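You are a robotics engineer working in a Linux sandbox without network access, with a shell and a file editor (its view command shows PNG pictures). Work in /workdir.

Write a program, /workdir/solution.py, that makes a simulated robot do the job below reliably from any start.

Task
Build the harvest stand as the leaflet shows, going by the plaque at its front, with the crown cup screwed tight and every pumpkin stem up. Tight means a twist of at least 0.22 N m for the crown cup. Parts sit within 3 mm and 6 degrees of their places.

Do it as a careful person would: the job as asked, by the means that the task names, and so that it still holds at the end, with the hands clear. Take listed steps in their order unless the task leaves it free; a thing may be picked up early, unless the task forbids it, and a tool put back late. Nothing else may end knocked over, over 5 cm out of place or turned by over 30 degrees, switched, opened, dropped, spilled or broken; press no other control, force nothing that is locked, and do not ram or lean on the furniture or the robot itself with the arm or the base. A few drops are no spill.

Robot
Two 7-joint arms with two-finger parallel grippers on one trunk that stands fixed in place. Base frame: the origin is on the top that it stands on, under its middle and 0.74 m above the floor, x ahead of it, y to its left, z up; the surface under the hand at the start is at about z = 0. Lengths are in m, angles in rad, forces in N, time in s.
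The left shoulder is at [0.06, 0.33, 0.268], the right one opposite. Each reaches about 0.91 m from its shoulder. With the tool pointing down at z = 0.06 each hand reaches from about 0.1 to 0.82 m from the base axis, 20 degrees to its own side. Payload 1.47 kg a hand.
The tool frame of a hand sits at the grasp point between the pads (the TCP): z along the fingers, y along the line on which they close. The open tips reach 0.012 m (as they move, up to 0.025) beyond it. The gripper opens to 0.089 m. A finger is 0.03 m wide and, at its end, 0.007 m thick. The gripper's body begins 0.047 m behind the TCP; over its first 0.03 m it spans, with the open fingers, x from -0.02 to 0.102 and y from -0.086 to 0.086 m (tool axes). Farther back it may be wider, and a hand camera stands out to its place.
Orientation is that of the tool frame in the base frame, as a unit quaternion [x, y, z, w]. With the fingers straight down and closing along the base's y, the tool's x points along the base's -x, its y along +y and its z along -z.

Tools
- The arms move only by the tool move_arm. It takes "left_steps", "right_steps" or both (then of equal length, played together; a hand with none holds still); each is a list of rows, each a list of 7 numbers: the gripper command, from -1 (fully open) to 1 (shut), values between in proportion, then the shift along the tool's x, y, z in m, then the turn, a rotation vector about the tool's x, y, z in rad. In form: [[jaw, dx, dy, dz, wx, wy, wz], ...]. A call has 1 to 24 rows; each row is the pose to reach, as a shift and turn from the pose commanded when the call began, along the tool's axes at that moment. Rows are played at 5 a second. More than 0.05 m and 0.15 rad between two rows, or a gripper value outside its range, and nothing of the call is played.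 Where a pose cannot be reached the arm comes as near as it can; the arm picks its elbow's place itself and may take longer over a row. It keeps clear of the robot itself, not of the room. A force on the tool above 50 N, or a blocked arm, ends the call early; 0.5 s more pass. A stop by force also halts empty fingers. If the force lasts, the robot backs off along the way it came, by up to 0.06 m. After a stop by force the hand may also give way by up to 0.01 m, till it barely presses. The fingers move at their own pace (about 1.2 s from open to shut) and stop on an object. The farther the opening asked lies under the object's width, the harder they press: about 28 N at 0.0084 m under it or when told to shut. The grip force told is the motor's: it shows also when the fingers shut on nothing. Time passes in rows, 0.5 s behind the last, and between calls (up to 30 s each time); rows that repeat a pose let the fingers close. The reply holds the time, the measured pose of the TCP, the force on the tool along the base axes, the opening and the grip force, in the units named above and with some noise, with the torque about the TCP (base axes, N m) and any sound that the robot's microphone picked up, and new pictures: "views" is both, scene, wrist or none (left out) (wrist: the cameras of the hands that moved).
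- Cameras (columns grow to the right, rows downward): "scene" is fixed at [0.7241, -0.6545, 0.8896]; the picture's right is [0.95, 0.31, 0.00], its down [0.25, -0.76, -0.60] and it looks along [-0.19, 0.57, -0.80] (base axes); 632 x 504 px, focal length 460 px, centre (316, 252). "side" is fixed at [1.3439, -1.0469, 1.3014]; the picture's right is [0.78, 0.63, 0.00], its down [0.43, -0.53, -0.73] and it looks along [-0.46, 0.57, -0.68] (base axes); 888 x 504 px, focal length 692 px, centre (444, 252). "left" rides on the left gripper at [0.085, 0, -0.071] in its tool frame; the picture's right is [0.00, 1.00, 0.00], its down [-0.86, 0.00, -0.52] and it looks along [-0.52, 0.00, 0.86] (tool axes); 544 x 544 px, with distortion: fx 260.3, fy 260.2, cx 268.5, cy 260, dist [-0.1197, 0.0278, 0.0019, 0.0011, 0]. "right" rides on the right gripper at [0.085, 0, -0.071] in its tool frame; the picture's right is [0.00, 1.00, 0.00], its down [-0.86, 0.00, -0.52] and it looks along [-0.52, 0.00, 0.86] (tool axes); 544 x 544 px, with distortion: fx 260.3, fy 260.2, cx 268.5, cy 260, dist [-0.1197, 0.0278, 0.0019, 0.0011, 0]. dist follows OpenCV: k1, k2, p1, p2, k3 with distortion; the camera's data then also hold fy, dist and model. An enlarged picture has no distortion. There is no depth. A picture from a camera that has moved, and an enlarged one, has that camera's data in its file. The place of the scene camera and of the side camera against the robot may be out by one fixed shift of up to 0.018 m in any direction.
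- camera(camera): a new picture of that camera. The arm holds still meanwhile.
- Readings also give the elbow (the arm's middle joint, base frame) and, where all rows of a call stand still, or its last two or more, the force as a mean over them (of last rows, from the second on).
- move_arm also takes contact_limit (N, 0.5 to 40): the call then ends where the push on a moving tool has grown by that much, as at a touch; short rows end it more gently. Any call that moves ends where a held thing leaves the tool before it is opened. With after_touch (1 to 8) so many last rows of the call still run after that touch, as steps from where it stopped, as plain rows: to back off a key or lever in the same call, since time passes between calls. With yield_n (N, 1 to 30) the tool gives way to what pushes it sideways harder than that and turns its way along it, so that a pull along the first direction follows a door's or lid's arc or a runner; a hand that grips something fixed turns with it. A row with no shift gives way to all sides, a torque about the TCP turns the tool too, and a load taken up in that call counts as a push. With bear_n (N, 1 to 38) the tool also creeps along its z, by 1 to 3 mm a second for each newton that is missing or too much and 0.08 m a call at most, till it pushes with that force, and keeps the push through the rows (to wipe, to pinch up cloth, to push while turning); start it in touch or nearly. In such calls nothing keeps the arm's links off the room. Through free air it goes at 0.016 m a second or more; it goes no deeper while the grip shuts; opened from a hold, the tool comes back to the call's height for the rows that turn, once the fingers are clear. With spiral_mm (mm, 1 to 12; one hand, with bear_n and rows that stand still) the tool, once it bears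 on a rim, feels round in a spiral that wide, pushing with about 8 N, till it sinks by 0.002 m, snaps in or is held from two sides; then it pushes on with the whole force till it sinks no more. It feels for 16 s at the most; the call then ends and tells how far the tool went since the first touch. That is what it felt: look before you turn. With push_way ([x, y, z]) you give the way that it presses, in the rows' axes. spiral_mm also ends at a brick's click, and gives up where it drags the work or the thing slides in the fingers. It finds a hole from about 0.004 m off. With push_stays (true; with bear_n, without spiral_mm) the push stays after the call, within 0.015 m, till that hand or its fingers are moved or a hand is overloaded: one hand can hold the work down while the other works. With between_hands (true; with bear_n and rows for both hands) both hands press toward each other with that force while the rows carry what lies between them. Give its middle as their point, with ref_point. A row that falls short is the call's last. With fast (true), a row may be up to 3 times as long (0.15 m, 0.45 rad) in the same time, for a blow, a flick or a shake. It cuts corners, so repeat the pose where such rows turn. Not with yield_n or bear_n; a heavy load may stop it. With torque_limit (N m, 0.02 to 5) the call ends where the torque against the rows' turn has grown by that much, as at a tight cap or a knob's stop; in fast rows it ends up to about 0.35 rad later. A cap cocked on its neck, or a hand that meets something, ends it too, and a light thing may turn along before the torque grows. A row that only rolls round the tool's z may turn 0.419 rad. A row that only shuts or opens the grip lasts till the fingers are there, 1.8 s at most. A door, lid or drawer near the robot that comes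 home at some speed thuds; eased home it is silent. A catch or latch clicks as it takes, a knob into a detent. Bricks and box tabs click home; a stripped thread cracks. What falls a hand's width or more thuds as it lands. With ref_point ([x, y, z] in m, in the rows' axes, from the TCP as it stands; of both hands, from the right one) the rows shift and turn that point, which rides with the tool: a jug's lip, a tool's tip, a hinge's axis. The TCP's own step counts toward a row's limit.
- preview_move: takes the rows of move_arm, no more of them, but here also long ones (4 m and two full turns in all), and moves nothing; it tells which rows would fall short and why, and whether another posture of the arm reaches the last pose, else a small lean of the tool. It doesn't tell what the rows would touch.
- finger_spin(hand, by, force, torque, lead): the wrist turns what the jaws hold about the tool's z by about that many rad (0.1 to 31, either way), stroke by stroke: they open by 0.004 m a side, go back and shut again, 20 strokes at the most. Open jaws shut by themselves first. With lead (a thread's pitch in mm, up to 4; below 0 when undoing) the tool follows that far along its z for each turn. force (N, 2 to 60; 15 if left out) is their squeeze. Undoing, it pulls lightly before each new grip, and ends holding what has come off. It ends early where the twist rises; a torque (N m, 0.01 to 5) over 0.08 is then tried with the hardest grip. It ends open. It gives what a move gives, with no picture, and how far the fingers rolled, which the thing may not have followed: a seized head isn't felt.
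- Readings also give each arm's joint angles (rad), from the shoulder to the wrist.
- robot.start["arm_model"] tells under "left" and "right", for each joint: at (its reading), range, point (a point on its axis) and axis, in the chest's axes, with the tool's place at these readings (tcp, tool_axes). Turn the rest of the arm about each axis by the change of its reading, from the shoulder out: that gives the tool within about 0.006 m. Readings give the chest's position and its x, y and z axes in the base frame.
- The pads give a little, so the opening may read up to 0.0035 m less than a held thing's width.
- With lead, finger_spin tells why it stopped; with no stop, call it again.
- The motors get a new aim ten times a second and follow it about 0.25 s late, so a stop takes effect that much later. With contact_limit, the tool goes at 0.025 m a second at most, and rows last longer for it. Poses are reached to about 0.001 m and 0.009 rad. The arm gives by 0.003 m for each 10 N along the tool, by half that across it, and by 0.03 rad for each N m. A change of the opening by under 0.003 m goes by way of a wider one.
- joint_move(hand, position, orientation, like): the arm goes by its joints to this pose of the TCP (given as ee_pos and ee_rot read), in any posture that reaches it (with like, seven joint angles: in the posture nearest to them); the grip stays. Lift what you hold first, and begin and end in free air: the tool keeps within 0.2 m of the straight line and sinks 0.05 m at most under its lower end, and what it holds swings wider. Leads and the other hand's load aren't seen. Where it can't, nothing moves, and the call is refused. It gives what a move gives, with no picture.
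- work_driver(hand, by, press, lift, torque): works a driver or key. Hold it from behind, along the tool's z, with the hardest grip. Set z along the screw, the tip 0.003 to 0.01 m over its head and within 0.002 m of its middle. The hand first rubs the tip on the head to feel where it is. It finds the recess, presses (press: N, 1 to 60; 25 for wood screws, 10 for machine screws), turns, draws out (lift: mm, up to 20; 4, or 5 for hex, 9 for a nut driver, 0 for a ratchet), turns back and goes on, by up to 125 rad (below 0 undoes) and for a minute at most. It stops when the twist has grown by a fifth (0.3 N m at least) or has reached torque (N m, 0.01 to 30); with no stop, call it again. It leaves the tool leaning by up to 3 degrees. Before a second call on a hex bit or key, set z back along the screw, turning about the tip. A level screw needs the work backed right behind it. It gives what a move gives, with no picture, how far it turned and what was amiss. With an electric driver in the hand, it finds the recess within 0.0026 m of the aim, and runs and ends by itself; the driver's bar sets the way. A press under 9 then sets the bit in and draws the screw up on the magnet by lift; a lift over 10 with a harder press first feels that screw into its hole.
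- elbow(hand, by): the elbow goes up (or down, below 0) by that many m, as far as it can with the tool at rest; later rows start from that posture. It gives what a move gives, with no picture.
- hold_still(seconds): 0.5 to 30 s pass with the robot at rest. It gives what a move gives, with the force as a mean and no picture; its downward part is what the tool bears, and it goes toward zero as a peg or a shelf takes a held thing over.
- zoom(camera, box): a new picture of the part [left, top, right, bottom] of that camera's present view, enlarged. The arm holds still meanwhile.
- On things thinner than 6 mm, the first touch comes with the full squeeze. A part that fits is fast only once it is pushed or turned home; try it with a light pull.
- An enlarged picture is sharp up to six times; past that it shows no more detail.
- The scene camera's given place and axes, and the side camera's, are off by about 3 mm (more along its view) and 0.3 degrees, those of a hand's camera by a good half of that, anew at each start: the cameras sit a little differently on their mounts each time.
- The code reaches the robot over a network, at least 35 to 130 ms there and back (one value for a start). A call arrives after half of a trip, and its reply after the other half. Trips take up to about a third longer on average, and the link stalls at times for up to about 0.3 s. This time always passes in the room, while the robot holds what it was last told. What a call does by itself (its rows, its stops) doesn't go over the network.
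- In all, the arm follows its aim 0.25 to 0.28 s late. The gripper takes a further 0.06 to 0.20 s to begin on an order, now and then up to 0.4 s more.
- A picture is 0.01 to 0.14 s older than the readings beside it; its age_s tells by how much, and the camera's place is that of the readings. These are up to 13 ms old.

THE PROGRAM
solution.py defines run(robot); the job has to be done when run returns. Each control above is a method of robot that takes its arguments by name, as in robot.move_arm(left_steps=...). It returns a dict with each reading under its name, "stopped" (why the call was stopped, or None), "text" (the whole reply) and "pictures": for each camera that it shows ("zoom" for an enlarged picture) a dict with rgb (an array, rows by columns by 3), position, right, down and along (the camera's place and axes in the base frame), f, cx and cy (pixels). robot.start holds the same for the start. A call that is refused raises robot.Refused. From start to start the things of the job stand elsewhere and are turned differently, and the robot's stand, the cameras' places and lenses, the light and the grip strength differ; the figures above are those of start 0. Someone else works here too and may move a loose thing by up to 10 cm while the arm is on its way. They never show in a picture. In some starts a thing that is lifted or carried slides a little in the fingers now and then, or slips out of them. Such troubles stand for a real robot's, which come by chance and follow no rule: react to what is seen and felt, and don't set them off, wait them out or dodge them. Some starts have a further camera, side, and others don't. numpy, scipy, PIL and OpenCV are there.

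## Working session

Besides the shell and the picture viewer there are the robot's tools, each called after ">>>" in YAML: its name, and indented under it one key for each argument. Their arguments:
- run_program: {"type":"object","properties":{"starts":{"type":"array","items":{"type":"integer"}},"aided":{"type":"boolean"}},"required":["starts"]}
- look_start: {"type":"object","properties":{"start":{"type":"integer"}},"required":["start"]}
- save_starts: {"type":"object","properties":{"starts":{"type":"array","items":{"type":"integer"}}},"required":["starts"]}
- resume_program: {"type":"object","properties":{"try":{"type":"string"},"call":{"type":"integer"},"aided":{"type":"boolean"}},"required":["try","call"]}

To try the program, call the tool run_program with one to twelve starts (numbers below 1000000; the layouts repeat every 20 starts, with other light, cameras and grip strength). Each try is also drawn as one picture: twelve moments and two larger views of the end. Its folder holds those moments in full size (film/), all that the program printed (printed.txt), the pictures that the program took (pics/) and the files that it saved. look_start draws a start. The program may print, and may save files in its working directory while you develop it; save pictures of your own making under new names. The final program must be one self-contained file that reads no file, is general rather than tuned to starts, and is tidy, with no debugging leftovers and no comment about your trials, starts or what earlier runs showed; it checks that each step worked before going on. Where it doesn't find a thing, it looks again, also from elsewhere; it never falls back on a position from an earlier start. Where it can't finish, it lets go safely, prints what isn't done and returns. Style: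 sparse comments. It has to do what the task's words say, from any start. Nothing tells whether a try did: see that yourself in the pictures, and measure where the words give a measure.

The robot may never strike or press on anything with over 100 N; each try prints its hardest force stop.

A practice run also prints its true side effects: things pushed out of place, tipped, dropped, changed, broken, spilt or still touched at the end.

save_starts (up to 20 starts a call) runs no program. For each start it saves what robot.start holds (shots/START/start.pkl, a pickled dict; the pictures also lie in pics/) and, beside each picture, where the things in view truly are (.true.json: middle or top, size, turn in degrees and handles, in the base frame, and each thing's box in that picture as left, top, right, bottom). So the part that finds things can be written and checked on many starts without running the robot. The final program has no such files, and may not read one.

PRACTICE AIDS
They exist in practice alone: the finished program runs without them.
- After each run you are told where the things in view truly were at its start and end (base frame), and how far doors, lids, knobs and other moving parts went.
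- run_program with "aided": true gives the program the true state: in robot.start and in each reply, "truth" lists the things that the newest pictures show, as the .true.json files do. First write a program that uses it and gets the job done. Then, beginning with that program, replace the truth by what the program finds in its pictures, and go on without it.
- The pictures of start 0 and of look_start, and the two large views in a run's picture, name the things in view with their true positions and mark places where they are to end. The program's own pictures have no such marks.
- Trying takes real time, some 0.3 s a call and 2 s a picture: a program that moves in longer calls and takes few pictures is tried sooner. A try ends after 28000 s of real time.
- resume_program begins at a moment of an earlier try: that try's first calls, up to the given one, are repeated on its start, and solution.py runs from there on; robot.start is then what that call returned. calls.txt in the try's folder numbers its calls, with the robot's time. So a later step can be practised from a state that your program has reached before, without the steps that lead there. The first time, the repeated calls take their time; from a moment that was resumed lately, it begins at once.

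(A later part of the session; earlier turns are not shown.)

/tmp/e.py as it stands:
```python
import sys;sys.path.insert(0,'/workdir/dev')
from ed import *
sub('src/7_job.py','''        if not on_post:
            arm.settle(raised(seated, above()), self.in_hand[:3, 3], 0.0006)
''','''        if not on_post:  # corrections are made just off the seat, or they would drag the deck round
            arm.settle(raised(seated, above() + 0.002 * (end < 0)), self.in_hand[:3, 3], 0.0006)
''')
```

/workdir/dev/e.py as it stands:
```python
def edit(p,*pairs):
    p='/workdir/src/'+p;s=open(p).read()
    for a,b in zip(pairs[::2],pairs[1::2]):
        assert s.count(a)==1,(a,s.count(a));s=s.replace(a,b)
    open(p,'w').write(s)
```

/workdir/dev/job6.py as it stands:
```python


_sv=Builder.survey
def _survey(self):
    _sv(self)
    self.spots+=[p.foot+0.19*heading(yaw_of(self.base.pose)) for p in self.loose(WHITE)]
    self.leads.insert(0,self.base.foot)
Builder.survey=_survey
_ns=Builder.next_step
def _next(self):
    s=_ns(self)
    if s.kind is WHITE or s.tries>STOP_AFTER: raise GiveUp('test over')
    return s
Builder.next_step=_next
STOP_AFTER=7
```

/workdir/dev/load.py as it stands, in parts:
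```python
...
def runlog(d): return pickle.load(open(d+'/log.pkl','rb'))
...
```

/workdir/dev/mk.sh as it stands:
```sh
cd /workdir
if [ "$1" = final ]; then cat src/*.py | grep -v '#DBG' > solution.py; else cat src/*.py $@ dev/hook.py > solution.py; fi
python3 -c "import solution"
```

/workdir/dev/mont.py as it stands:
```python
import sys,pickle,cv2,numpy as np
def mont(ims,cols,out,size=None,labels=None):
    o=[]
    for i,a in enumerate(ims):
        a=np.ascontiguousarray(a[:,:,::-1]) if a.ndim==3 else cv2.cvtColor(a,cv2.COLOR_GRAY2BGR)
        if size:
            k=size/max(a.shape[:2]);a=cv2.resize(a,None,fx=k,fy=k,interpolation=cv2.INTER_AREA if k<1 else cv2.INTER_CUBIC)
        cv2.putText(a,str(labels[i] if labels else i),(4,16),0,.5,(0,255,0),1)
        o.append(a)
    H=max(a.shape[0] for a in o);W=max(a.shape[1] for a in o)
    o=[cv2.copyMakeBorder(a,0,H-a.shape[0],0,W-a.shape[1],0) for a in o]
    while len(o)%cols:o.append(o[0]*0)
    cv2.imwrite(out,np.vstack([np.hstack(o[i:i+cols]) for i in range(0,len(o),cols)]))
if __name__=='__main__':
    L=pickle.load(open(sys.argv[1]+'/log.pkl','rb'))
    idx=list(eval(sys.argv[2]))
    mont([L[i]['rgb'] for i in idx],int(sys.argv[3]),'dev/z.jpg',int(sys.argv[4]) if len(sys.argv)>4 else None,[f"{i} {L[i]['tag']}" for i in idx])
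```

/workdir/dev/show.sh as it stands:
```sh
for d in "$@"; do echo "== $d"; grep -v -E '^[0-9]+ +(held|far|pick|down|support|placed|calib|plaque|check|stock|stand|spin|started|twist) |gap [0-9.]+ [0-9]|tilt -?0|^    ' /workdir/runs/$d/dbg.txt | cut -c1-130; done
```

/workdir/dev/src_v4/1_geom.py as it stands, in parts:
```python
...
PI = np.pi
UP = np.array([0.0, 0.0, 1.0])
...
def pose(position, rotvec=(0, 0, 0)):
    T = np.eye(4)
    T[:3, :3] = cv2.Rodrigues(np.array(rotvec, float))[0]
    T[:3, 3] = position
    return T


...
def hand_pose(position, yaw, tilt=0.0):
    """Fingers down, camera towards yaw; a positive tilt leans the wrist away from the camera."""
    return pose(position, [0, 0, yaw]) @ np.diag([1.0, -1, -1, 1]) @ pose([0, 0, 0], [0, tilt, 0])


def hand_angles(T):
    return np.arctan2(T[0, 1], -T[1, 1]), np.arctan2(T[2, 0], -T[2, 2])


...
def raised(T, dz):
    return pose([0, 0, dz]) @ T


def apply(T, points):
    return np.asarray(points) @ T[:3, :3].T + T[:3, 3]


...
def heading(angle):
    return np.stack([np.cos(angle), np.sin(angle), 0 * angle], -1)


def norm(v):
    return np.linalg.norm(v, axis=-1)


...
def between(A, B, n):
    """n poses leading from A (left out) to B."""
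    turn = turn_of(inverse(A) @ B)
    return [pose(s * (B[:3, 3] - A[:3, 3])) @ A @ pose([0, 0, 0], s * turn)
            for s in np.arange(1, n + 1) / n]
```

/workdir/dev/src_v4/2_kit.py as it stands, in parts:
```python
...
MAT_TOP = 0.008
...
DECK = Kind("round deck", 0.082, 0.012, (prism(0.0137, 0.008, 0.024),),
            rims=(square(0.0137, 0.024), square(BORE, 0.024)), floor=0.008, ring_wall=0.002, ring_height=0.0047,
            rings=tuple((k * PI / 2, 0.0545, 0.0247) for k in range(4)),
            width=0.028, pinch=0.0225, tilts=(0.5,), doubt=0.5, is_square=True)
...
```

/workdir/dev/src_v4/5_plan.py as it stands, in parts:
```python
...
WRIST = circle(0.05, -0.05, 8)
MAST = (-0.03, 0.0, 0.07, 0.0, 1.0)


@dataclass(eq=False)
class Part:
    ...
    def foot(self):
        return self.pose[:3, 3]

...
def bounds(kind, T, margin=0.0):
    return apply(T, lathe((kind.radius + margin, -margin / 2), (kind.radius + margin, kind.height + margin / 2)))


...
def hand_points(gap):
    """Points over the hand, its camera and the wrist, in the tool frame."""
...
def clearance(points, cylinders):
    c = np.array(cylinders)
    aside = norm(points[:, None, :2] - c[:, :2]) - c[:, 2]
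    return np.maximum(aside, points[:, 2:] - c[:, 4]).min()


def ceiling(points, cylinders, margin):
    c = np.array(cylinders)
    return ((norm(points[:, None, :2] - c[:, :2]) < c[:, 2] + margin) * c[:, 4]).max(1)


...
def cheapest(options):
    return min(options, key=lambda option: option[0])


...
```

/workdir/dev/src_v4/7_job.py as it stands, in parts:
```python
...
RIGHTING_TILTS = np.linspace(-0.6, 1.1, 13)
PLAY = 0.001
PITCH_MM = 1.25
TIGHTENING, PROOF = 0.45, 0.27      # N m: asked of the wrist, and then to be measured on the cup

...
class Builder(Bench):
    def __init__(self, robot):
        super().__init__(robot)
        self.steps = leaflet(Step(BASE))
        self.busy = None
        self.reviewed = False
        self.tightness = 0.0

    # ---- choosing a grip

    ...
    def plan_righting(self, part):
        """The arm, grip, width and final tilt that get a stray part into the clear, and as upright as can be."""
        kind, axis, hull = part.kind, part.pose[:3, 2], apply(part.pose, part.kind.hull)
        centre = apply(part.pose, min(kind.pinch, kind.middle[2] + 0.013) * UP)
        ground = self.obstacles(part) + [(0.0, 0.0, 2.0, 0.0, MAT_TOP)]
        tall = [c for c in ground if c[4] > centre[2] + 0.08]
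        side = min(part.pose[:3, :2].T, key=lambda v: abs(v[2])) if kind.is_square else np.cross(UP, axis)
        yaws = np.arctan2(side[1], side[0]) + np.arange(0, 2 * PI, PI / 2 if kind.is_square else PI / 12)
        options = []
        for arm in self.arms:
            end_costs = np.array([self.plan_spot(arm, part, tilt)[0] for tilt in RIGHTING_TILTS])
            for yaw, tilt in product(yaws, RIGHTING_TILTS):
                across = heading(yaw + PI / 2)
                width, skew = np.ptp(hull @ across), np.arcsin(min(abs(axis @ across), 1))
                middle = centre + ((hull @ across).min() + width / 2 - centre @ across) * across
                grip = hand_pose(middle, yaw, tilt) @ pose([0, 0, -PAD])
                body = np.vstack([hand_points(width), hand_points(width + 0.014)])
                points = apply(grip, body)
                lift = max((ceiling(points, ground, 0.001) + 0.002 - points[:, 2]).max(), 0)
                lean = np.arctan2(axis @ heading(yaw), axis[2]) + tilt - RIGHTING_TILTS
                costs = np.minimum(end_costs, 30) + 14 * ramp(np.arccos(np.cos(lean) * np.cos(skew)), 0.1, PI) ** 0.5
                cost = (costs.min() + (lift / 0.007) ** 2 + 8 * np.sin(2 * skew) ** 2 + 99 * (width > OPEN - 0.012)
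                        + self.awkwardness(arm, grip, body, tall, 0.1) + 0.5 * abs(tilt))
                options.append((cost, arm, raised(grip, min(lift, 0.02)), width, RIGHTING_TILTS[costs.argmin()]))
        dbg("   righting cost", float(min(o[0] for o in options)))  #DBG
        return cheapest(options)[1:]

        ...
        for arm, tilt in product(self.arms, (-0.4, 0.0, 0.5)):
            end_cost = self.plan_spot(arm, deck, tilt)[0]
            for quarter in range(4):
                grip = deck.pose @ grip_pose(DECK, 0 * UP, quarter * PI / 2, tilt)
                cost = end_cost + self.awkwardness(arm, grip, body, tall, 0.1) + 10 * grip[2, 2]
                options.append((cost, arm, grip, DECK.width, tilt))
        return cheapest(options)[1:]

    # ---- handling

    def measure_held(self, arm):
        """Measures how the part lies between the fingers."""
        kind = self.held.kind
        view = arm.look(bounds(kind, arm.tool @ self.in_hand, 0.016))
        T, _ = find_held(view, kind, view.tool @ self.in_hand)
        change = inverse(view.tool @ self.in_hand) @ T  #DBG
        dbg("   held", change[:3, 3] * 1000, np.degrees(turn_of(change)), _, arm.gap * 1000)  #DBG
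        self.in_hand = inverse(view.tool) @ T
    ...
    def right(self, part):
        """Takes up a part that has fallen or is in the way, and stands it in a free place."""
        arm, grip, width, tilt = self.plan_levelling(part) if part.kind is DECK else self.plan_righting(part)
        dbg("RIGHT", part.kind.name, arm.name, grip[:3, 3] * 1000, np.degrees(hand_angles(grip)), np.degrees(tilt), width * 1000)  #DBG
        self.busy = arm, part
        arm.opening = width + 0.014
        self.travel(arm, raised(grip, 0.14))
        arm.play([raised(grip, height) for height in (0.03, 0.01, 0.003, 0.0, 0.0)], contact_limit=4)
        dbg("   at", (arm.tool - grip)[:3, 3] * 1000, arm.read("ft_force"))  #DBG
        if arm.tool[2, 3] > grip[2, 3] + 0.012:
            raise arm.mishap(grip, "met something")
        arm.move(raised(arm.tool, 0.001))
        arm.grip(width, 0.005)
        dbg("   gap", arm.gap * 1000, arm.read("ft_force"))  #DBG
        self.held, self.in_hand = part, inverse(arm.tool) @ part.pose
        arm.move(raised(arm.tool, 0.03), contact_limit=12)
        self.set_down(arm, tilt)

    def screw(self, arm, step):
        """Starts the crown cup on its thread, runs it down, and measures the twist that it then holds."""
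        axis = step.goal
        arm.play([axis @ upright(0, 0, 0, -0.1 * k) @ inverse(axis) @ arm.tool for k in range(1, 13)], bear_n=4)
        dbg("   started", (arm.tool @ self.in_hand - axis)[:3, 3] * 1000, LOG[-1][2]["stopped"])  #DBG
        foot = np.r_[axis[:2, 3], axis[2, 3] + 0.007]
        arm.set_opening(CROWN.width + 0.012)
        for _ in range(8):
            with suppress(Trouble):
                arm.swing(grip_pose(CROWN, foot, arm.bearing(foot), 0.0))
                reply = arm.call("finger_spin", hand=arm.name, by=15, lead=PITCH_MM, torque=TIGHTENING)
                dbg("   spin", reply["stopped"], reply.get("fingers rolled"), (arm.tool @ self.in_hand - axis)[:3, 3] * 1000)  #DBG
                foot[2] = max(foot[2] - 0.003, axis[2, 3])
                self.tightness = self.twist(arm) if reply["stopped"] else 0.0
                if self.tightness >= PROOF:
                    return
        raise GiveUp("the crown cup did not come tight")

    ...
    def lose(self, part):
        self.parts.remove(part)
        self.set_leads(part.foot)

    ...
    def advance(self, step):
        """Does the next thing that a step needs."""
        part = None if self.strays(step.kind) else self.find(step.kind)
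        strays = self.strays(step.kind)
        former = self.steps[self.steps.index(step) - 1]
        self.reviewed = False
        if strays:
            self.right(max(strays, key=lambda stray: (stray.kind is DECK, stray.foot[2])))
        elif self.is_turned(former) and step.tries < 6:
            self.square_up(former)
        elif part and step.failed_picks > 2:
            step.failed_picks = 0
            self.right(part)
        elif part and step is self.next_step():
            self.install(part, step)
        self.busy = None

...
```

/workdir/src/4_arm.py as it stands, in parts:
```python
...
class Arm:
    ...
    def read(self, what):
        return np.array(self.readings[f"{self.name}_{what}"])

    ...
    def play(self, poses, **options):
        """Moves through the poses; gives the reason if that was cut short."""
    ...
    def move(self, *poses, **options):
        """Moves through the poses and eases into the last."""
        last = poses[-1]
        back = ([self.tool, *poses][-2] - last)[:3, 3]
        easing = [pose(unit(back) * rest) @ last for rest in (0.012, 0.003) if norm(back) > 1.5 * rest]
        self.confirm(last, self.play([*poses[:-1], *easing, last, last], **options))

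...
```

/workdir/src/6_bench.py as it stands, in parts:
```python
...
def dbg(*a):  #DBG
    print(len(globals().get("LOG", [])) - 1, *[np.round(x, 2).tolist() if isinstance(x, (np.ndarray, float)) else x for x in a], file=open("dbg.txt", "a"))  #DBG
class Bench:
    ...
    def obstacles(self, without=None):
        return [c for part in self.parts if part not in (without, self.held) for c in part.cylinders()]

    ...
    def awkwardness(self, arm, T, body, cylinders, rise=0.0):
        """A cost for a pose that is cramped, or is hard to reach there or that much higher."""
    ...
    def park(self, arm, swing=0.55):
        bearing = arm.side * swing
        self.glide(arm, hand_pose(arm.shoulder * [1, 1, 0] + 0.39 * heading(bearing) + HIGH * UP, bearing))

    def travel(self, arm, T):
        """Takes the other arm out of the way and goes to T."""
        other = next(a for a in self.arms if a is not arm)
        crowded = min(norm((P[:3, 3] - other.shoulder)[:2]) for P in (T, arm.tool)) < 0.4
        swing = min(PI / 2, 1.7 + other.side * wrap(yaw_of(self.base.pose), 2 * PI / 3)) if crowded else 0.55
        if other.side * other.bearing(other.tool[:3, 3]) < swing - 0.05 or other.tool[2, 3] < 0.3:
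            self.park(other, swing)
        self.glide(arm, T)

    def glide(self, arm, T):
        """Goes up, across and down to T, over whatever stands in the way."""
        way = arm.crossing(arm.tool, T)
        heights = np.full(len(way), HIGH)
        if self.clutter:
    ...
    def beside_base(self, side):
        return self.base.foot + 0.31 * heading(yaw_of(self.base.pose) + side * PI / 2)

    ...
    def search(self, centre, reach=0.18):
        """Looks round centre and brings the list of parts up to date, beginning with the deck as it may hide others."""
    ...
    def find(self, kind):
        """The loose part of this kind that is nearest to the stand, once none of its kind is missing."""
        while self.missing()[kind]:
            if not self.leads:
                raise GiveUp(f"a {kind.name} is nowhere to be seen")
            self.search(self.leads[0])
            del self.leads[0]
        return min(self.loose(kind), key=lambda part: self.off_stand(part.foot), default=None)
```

```bash
cd /workdir && grep -c REFUSED runs/031_start61/dbg.txt; grep -v -E 'stock|calib' runs/031_start61/dbg.txt | cut -c1-220 | head -24; grep REFUSED runs/031_start61/dbg.txt | tail -3| cut -c1-220; cd dev; python3 - <<'E'
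from load import *
L=runlog('/workdir/runs/031_start61')
print(np.array(L[0][2]['arm_model']['right']['range']).T)
print({r for n,a,r in L if isinstance(r,str)})
k=[i for i,(n,a,r) in enumerate(L) if isinstance(r,str)]
for i in k[:2]+k[-1:]: print(i,[l[:250] for l in L[i+1][2]['text'].splitlines() if not l.startswith(('left_','right_','chest','time'))])
E
```

```text
16
68 plaque 0.33
68 missing ['thumb pot', 'thyme plug']
75    stand [0.0, 0.0, 0.0] 0.0 0.98
75    stand [-0.4, 0.0, 0.0] 0.0 0.79
75    glimpse thyme plug [349.59, 110.35, 38.0] 0.22
75    glimpse thyme plug [629.59, -177.65, 24.0] 0.15
75    glimpse thyme plug [417.09, -74.15, 31.5] 0.09
84    glimpse thyme plug [338.46, 119.02, 40.0] 0.32
84    glimpse thyme plug [286.46, 169.52, 38.0] 0.31
84    glimpse thyme plug [84.46, 167.52, 38.0] 0.2
91    examined thyme plug [344.46, 119.02, 31.0] 168.35 0.27
98    examined thyme plug [291.46, 171.52, 32.0] 168.35 0.28
110    glimpse thyme plug [344.66, 120.95, 38.0] 0.3
110    glimpse thyme plug [238.16, 317.95, 46.0] 0.28
110    glimpse thyme plug [293.16, 171.95, 38.0] 0.27
121    glimpse thyme plug [286.17, 166.4, 38.0] 0.23
121    glimpse thyme plug [334.17, 112.9, 38.0] 0.22
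121    glimpse thyme plug [17.17, 16.4, 44.0] 0.18
128    glimpse thyme plug [241.14, 305.26, 65.0] 0.26
128    glimpse thyme plug [133.64, 193.26, 80.0] 0.24
128    glimpse thyme plug [206.14, 256.26, 34.0] 0.1
131 REFUSED right [0.2, 0.18, 0.32] [-0.17, 0.0] [1.25, 0.17, 0.06, 1.57, -0.01, 1.4, 1.48] to [0.03, 0.22, 0.32] [1.48, 0.0] [1.62, 0.27, 0.0, 1.44, -0.0, 1.43, 0.14] 0.0
133 REFUSED right [0.19, 0.18, 0.32] [-0.03, 0.0] [1.26, 0.17, 0.08, 1.57, -0.01, 1.4, 1.37] to [0.03, 0.22, 0.32] [1.55, 0.0] [1.63, 0.27, -0.0, 1.44, -0.0, 1.43, 0.08] 0.0
135 REFUSED right [0.19, 0.18, 0.32] [-0.04, 0.0] [1.26, 0.17, 0.08, 1.57, -0.01, 1.4, 1.37] to [0.03, 0.22, 0.32] [1.55, 0.0] [1.63, 0.27, -0.0, 1.44, -0.0, 1.43, 0.09] 0.0
163 REFUSED right [0.19, 0.18, 0.32] [-0.03, -0.0] [1.24, 0.17, 0.1, 1.57, -0.02, 1.4, 1.37] to [0.03, 0.22, 0.32] [1.55, -0.0] [1.63, 0.27, -0.0, 1.44, -0.0, 1.43, 0.08] 0.0
165 REFUSED right [0.19, 0.18, 0.32] [-0.03, -0.0] [1.24, 0.17, 0.1, 1.57, -0.02, 1.4, 1.37] to [0.03, 0.22, 0.32] [1.55, -0.0] [1.63, 0.27, 0.0, 1.44, -0.0, 1.43, 0.08] 0.0
167 REFUSED right [0.19, 0.18, 0.32] [-0.03, -0.0] [1.24, 0.17, 0.1, 1.57, -0.02, 1.4, 1.37] to [0.03, 0.22, 0.32] [1.55, -0.0] [1.63, 0.27, 0.0, 1.44, -0.0, 1.43, 0.08] 0.0
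[[-3.05 -2.02 -3.05 -0.05 -3.05 -1.66 -3.05]
 [ 3.05  2.06  3.05  3.16  3.05  3.11  3.05]]
{'it found no way there; nothing moved'}
131 ['right hand out of reach, approached as far as the arm can: row 2 (row 2: the arm would meet the other arm; short by 0.013 m and 0.14 rad)', "right joints allow a turn about the tool's z of: [1.745, 0.0]"]
133 ['right hand out of reach, approached as far as the arm can: row 1 (row 1: the arm would meet the other arm; short by 0.013 m and 0.14 rad)', "right joints allow a turn about the tool's z of: [1.745, 0.0]"]
167 ['right hand out of reach, approached as far as the arm can: row 1 (row 1: the arm would meet the other arm; short by 0.013 m and 0.14 rad)', "right joints allow a turn about the tool's z of: [1.745, 0.0]"]
```

```bash
cd /workdir/dev && python3 - <<'E'
from e import edit
edit('6_bench.py',"""            self.park(other, swing)
        self.glide(arm, T)
""","""            self.park(other, swing)
        try:
            self.glide(arm, T)
        except Trouble:
            arm.mishaps.append(T)
            raise
""","""            self.search(self.leads[0])
            del self.leads[0]
""","""            self.leads.append(self.leads.pop(0))  # a search that is cut short comes round again
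            self.search(self.leads[-1])
            self.leads.pop()
""")
edit('7_job.py',"""    # ---- handling
""",'''    def plan_nudge(self, part):
        """The arm and both ends of a push with shut fingers that takes a part away from its neighbours."""
        hull, middle = apply(part.pose, part.kind.hull), apply(part.pose, part.kind.middle)
        ground = self.obstacles(part) + [TABLE]
        walls = [c for c in ground if c[4] > hull[:, 2].min() + 0.012 and c[3] < hull[:, 2].max()] + [MAST]
        tall = [c for c in ground if c[4] > middle[2] + 0.08]
        body, options = hand_points(0.0), []
        for bearing in np.arange(0, 2 * PI, PI / 12):
            way = heading(bearing)
            behind = ((middle - bounds(part.kind, part.pose)) @ way).max() + 0.02
            room = [clearance(hull - UP + s * way, walls) for s in np.linspace(0, NUDGE, 4)]
            merit = (150 * min(room[-1], 0.035) + 600 * (min(room) - room[0])
                     - 20 * norm((self.spots - middle - NUDGE * way)[:, :2]).min())
            for arm, quarter, tilt in product(self.arms, range(4), (0.0, 0.6)):
                start = hand_pose(middle - behind * way, bearing + quarter * PI / 2, tilt) @ pose([0, 0, -0.018])
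                end = pose((NUDGE + 0.01) * way) @ start
                points = np.vstack([apply(T, body) for T in (start, *between(start, end, 4))])
                lift = max((ceiling(points, ground, 0.003) + 0.003 - points[:, 2]).max(), 0)
                cost = (lift / 0.005) ** 2 + sum(self.awkwardness(arm, T, body, tall, 0.1) for T in (start, end))
                options.append((cost + tilt - merit, arm, raised(start, lift), raised(end, lift)))
        dbg("   nudge cost", float(min(o[0] for o in options)))  #DBG
        return cheapest(options)[1:]

    # ---- handling
''',"""self.obstacles(part) + [(0.0, 0.0, 2.0, 0.0, MAT_TOP)]""","""self.obstacles(part) + [TABLE]""",
"""PLAY = 0.001
""","""PLAY = 0.001
NUDGE = 0.05
""","""    def screw(self, arm, step):
""",'''    def nudge(self, part):
        """Pushes a part that the fingers cannot get round a little way into the open."""
        arm, start, end = self.plan_nudge(part)
        dbg("NUDGE", part.kind.name, arm.name, start[:3, 3] * 1000, end[:3, 3] * 1000, np.degrees(hand_angles(start)))  #DBG
        self.busy, self.failed_grips = (arm, part), 0
        arm.opening = 0.002
        self.travel(arm, raised(start, 0.14))
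        arm.move(start, contact_limit=4)
        arm.play([end], contact_limit=4)
        dbg("   pushed", (arm.tool - start)[:3, 3] * 1000, arm.read("ft_force"))  #DBG
        free = pose(0.1 * (start - end)[:3, 3]) @ arm.tool
        arm.move(free, raised(free, 0.1))
        self.lose(part)
        self.search(apply(part.pose, part.kind.middle) + (free - start)[:3, 3])

    def screw(self, arm, step):
''',"""        self.busy = arm, part
        arm.opening = width + 0.014
""","""        self.busy = arm, part
        self.failed_grips += 1
        arm.opening = width + 0.014
""","""        arm.move(raised(arm.tool, 0.03), contact_limit=12)
""","""        arm.move(raised(arm.tool, 0.03), contact_limit=12)
        self.failed_grips = 0
""","""        self.tightness = 0.0

""","""        self.failed_grips = 0
        self.tightness = 0.0

""","""            self.right(max(strays, key=lambda stray: (stray.kind is DECK, stray.foot[2])))
""","""            stray = max(strays, key=lambda stray: (stray.kind is DECK, stray.foot[2]))
            (self.nudge if self.failed_grips > 1 else self.right)(stray)
""")
edit('5_plan.py',"""MAST = (-0.03, 0.0, 0.07, 0.0, 1.0)
""","""MAST = (-0.03, 0.0, 0.07, 0.0, 1.0)
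TABLE = (0.0, 0.0, 2.0, 0.0, MAT_TOP)
""")
s=open('job6.py').read().replace("self.leads.insert(0,self.base.foot)","self.leads[:0]=[self.base.foot,self.beside_base(-1)]");open('job6.py','w').write(s.replace('STOP_AFTER=7','STOP_AFTER=12'))
E
cd ..; sh dev/mk.sh dev/job6.py
```

```text
(no output)
```

>>> resume_program:
  try: "030_start63"
  call: 180

```text
start 63: the program ran to its end; ended at 611 s after 233 calls; force stops 0; side effects: none; picture: runs/032_start63/film.png
truly, at the start (base frame, m): stand base middle [0.507, -0.046, 0.103], turned 89.0 degrees; thumb pot middle [0.604, -0.439, 0.031], turned 93.0 degrees; thyme plug middle [0.515, -0.444, 0.049], turned 93.0 degrees; baby pumpkin middle [0.414, -0.45, 0.029], turned 93.0 degrees; thumb pot middle [0.599, -0.345, 0.031], turned 93.0 degrees; thyme plug middle [0.509, -0.349, 0.049], turned 93.0 degrees; baby pumpkin middle [0.409, -0.355, 0.029], turned 133.0 degrees; thumb pot middle [0.593, -0.25, 0.031], turned 93.0 degrees; thyme plug middle [0.504, -0.254, 0.049], turned 93.0 degrees; baby pumpkin middle [0.404, -0.26, 0.029], turned 173.0 degrees; long spacer middle [0.354, 0.368, 0.056], turned 90.0 degrees; short spacer middle [0.424, 0.367, 0.033], turned 90.0 degrees; round deck middle [0.411, 0.227, 0.02], turned 90.0 degrees; candle cup middle [0.528, 0.142, 0.019], turned 90.0 degrees; beeswax candle middle [0.529, 0.29, 0.031], turned 90.0 degrees; candle cup middle [0.529, 0.217, 0.019], turned 90.0 degrees
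truly, at the end (base frame, m): stand base middle [0.507, -0.046, 0.103], turned 89.0 degrees; thumb pot middle [0.547, -0.12, 0.047], turned 83.0 degrees; thyme plug middle [0.422, -0.045, 0.07], turned 137.0 degrees; baby pumpkin middle [0.414, -0.45, 0.029], turned 93.0 degrees; thumb pot middle [0.421, -0.044, 0.047], turned 152.0 degrees; thyme plug middle [0.549, -0.119, 0.07], turned 114.0 degrees; baby pumpkin middle [0.409, -0.355, 0.029], turned 133.0 degrees; thumb pot middle [0.55, 0.027, 0.047], turned 82.0 degrees; thyme plug middle [0.55, 0.026, 0.07], turned 74.0 degrees; baby pumpkin middle [0.404, -0.26, 0.029], turned 173.0 degrees; long spacer middle [0.354, 0.368, 0.056], turned 90.0 degrees; short spacer middle [0.424, 0.367, 0.033], turned 90.0 degrees; round deck middle [0.411, 0.227, 0.02], turned 90.0 degrees; candle cup middle [0.528, 0.142, 0.019], turned 90.0 degrees; beeswax candle middle [0.529, 0.29, 0.031], turned 90.0 degrees; candle cup middle [0.529, 0.217, 0.019], turned 90.0 degrees
the right hand met something; trying again
the right hand met something; trying again
Stopping, as test over. Not in place: white pumpkin, white pumpkin, white pumpkin, long spacer, round deck, candle cup, candle cup, candle, candle, orange pumpkin, orange pumpkin, short spacer, crown cup, orange pumpkin.
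real 369 cpu 66
```

```bash
cd /workdir && sh dev/show.sh 032_start63 | head -30; grep -E 'righting|examined|nudge|pushed| at |set down' runs/032_start63/dbg.txt | cut -c1-130 | head -30
```

```text
== 032_start63
70 missing ['thumb pot', 'thyme plug']
77    glimpse thyme plug [574.27, -163.72, 15.5] 0.31
77    glimpse thyme plug [528.27, 134.78, 39.0] 0.14
77    glimpse thyme plug [510.77, -232.72, 40.0] 0.11
84    examined thyme plug [573.77, -164.72, 15.5] 78.56 0.47
84    righting cost 13.26
84 RIGHT thyme plug right [574.58, -164.74, 33.69] [-61.73, -1.91] -1.91 49.69
88    at [3.12, -0.96, 23.21] [-0.1, 0.7, 0.7]
88 TROUBLE the right hand met something
98    glimpse thyme plug [566.27, -169.72, 14.5] 0.34
98    glimpse thyme plug [527.77, 134.78, 40.5] 0.16
98    glimpse thyme plug [428.77, -44.22, 81.0] 0.1
105    examined thyme plug [566.27, -169.22, 15.5] 78.79 0.47
105    righting cost 13.42
105 RIGHT thyme plug right [567.48, -170.05, 34.78] [117.55, 6.21] 6.21 49.59
107    at [2.32, -0.45, 22.22] [1.0, -0.5, 0.2]
107 TROUBLE the right hand met something
125    examined thyme plug [594.06, -153.41, 37.9] 174.69 0.08
125    glimpse thyme plug [558.27, -175.72, 14.5] 0.39
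125    glimpse thyme plug [527.77, 134.78, 40.5] 0.16
125    glimpse thyme plug [590.27, -150.72, 21.5] 0.13
132    examined thyme plug [558.27, -175.72, 15.5] 78.56 0.47
132    nudge cost 5.78
132 NUDGE thyme plug right [512.7, -187.93, 35.76] [570.65, -172.4, 35.76] [-75.0, 0.0]
136    pushed [57.8, 13.23, 1.54] [0.4, -0.1, -0.2]
145    glimpse thyme plug [608.28, -162.04, 15.5] 0.52
145    glimpse thyme plug [509.28, -250.04, 26.5] 0.26
145    glimpse thyme plug [604.28, -156.54, 45.0] 0.16
154    examined thyme plug [607.78, -162.54, 15.5] 78.57 0.52
84    examined thyme plug [573.77, -164.72, 15.5] 78.56 0.47
84    righting cost 13.26
88    at [3.12, -0.96, 23.21] [-0.1, 0.7, 0.7]
105    examined thyme plug [566.27, -169.22, 15.5] 78.79 0.47
105    righting cost 13.42
107    at [2.32, -0.45, 22.22] [1.0, -0.5, 0.2]
125    examined thyme plug [594.06, -153.41, 37.9] 174.69 0.08
132    examined thyme plug [558.27, -175.72, 15.5] 78.56 0.47
132    nudge cost 5.78
136    pushed [57.8, 13.23, 1.54] [0.4, -0.1, -0.2]
154    examined thyme plug [607.78, -162.54, 15.5] 78.57 0.52
154    righting cost 7.12
157    at [0.14, -1.42, -0.17] [0.3, -0.8, 0.3]
168    set down [603.63, -452.62, 8.0] [260.0, 63.03] [-0.74, 0.3, -0.26] [-1.6, 0.4, 2.7]
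178    examined thyme plug [600.78, -450.36, 29.86] 2.45 0.53
```

```bash
cd /workdir/dev && python3 - <<'E'
from e import edit
edit('7_job.py',"""        kind, axis, hull = part.kind, part.pose[:3, 2], apply(part.pose, part.kind.hull)
""","""        kind, axis = part.kind, part.pose[:3, 2]
        hull = apply(part.pose, np.vstack([kind.hull, kind.height * UP]))
""","""            (self.nudge if self.failed_grips > 1 else self.right)(stray)
""","""            hemmed_in = self.failed_grips > (1 if stray.foot[2] < 0.06 else 5)
            (self.nudge if hemmed_in else self.right)(stray)
""")
E
cat job4.py
```

```text
NOTES=[]
_real=run
def run(robot):
    import pickle
    rng=np.random.default_rng(int(robot.start['pictures']['scene']['rgb'].sum())%10000)
    swing,place=Arm.swing,Builder.place;st={'n':-1};left=dict(DROP)
    def place2(s,arm,step,yaw):
        st['n']=0 if rng.random()<left.get(step.kind.name,0) else -1
        if st['n']==0:left[step.kind.name]-=1
        try:place(s,arm,step,yaw)
        finally:st['n']=-1
    def swing2(arm,T):
        if arm.loaded and st['n']==0:
            st['n']=-1
            way=between(arm.tool,T,8);n=rng.integers(1,6);rows=arm.rows(way)
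            for r in list(rows.values())[0][n:]:r[0]=-1
            dbg('DROP',B.held.kind.name,n)
            arm.loaded=False;arm.call('move_arm',fast=True,**rows);arm.play([arm.tool]*2);arm.loaded=True
            arm.call('hold_still',seconds=.5)
        swing(arm,T)
    lower=Builder.lower;low=dict(LOW)
    def lower2(s,arm,step,seated):
        if rng.random()<low.get(step.kind.name,0):
            low[step.kind.name]=0;dbg('DROP low',step.kind.name);o=arm.opening
            arm.set_opening(step.kind.width+.012);arm.play([raised(arm.tool,.06)]);arm.opening=o
            raise Trouble('the hand is empty')
        lower(s,arm,step,seated)
    Arm.swing,Builder.place,Builder.lower=swing2,place2,lower2
    import builtins
    globals()['print']=lambda *a,**k:builtins.print(*a,**k) if 'trying again' not in str(a[0]) else None
    try:_real(robot)
    finally:pickle.dump(NOTES,open('notes.pkl','wb'))
DROP={'round deck':2}
LOW={'thyme plug':.2,'long spacer':.4,'round deck':.4,'candle':.3,'short spacer':.4,'crown cup':.4,'orange pumpkin':.15,'candle cup':.15}
```

```bash
cd /workdir/dev && python3 - <<'E'
s=open('job4.py').read()
s=s.replace("if arm.loaded and st['n']==0:","if arm.loaded and st['n']==0 and rng.random()<.7:").replace("rng.integers(1,6)","rng.integers(0,6)")
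s=s[:s.index("DROP={")]+"DROP={'thyme plug':.5,'white pumpkin':.25,'long spacer':.3,'round deck':.2,'candle cup':.25,'candle':.3,'orange pumpkin':.2,'short spacer':.3,'crown cup':.3}\nLOW={}\n"
open('job7.py','w').write(s)
E
cd ..; sh dev/mk.sh dev/job7.py
```

```text
(no output)
```

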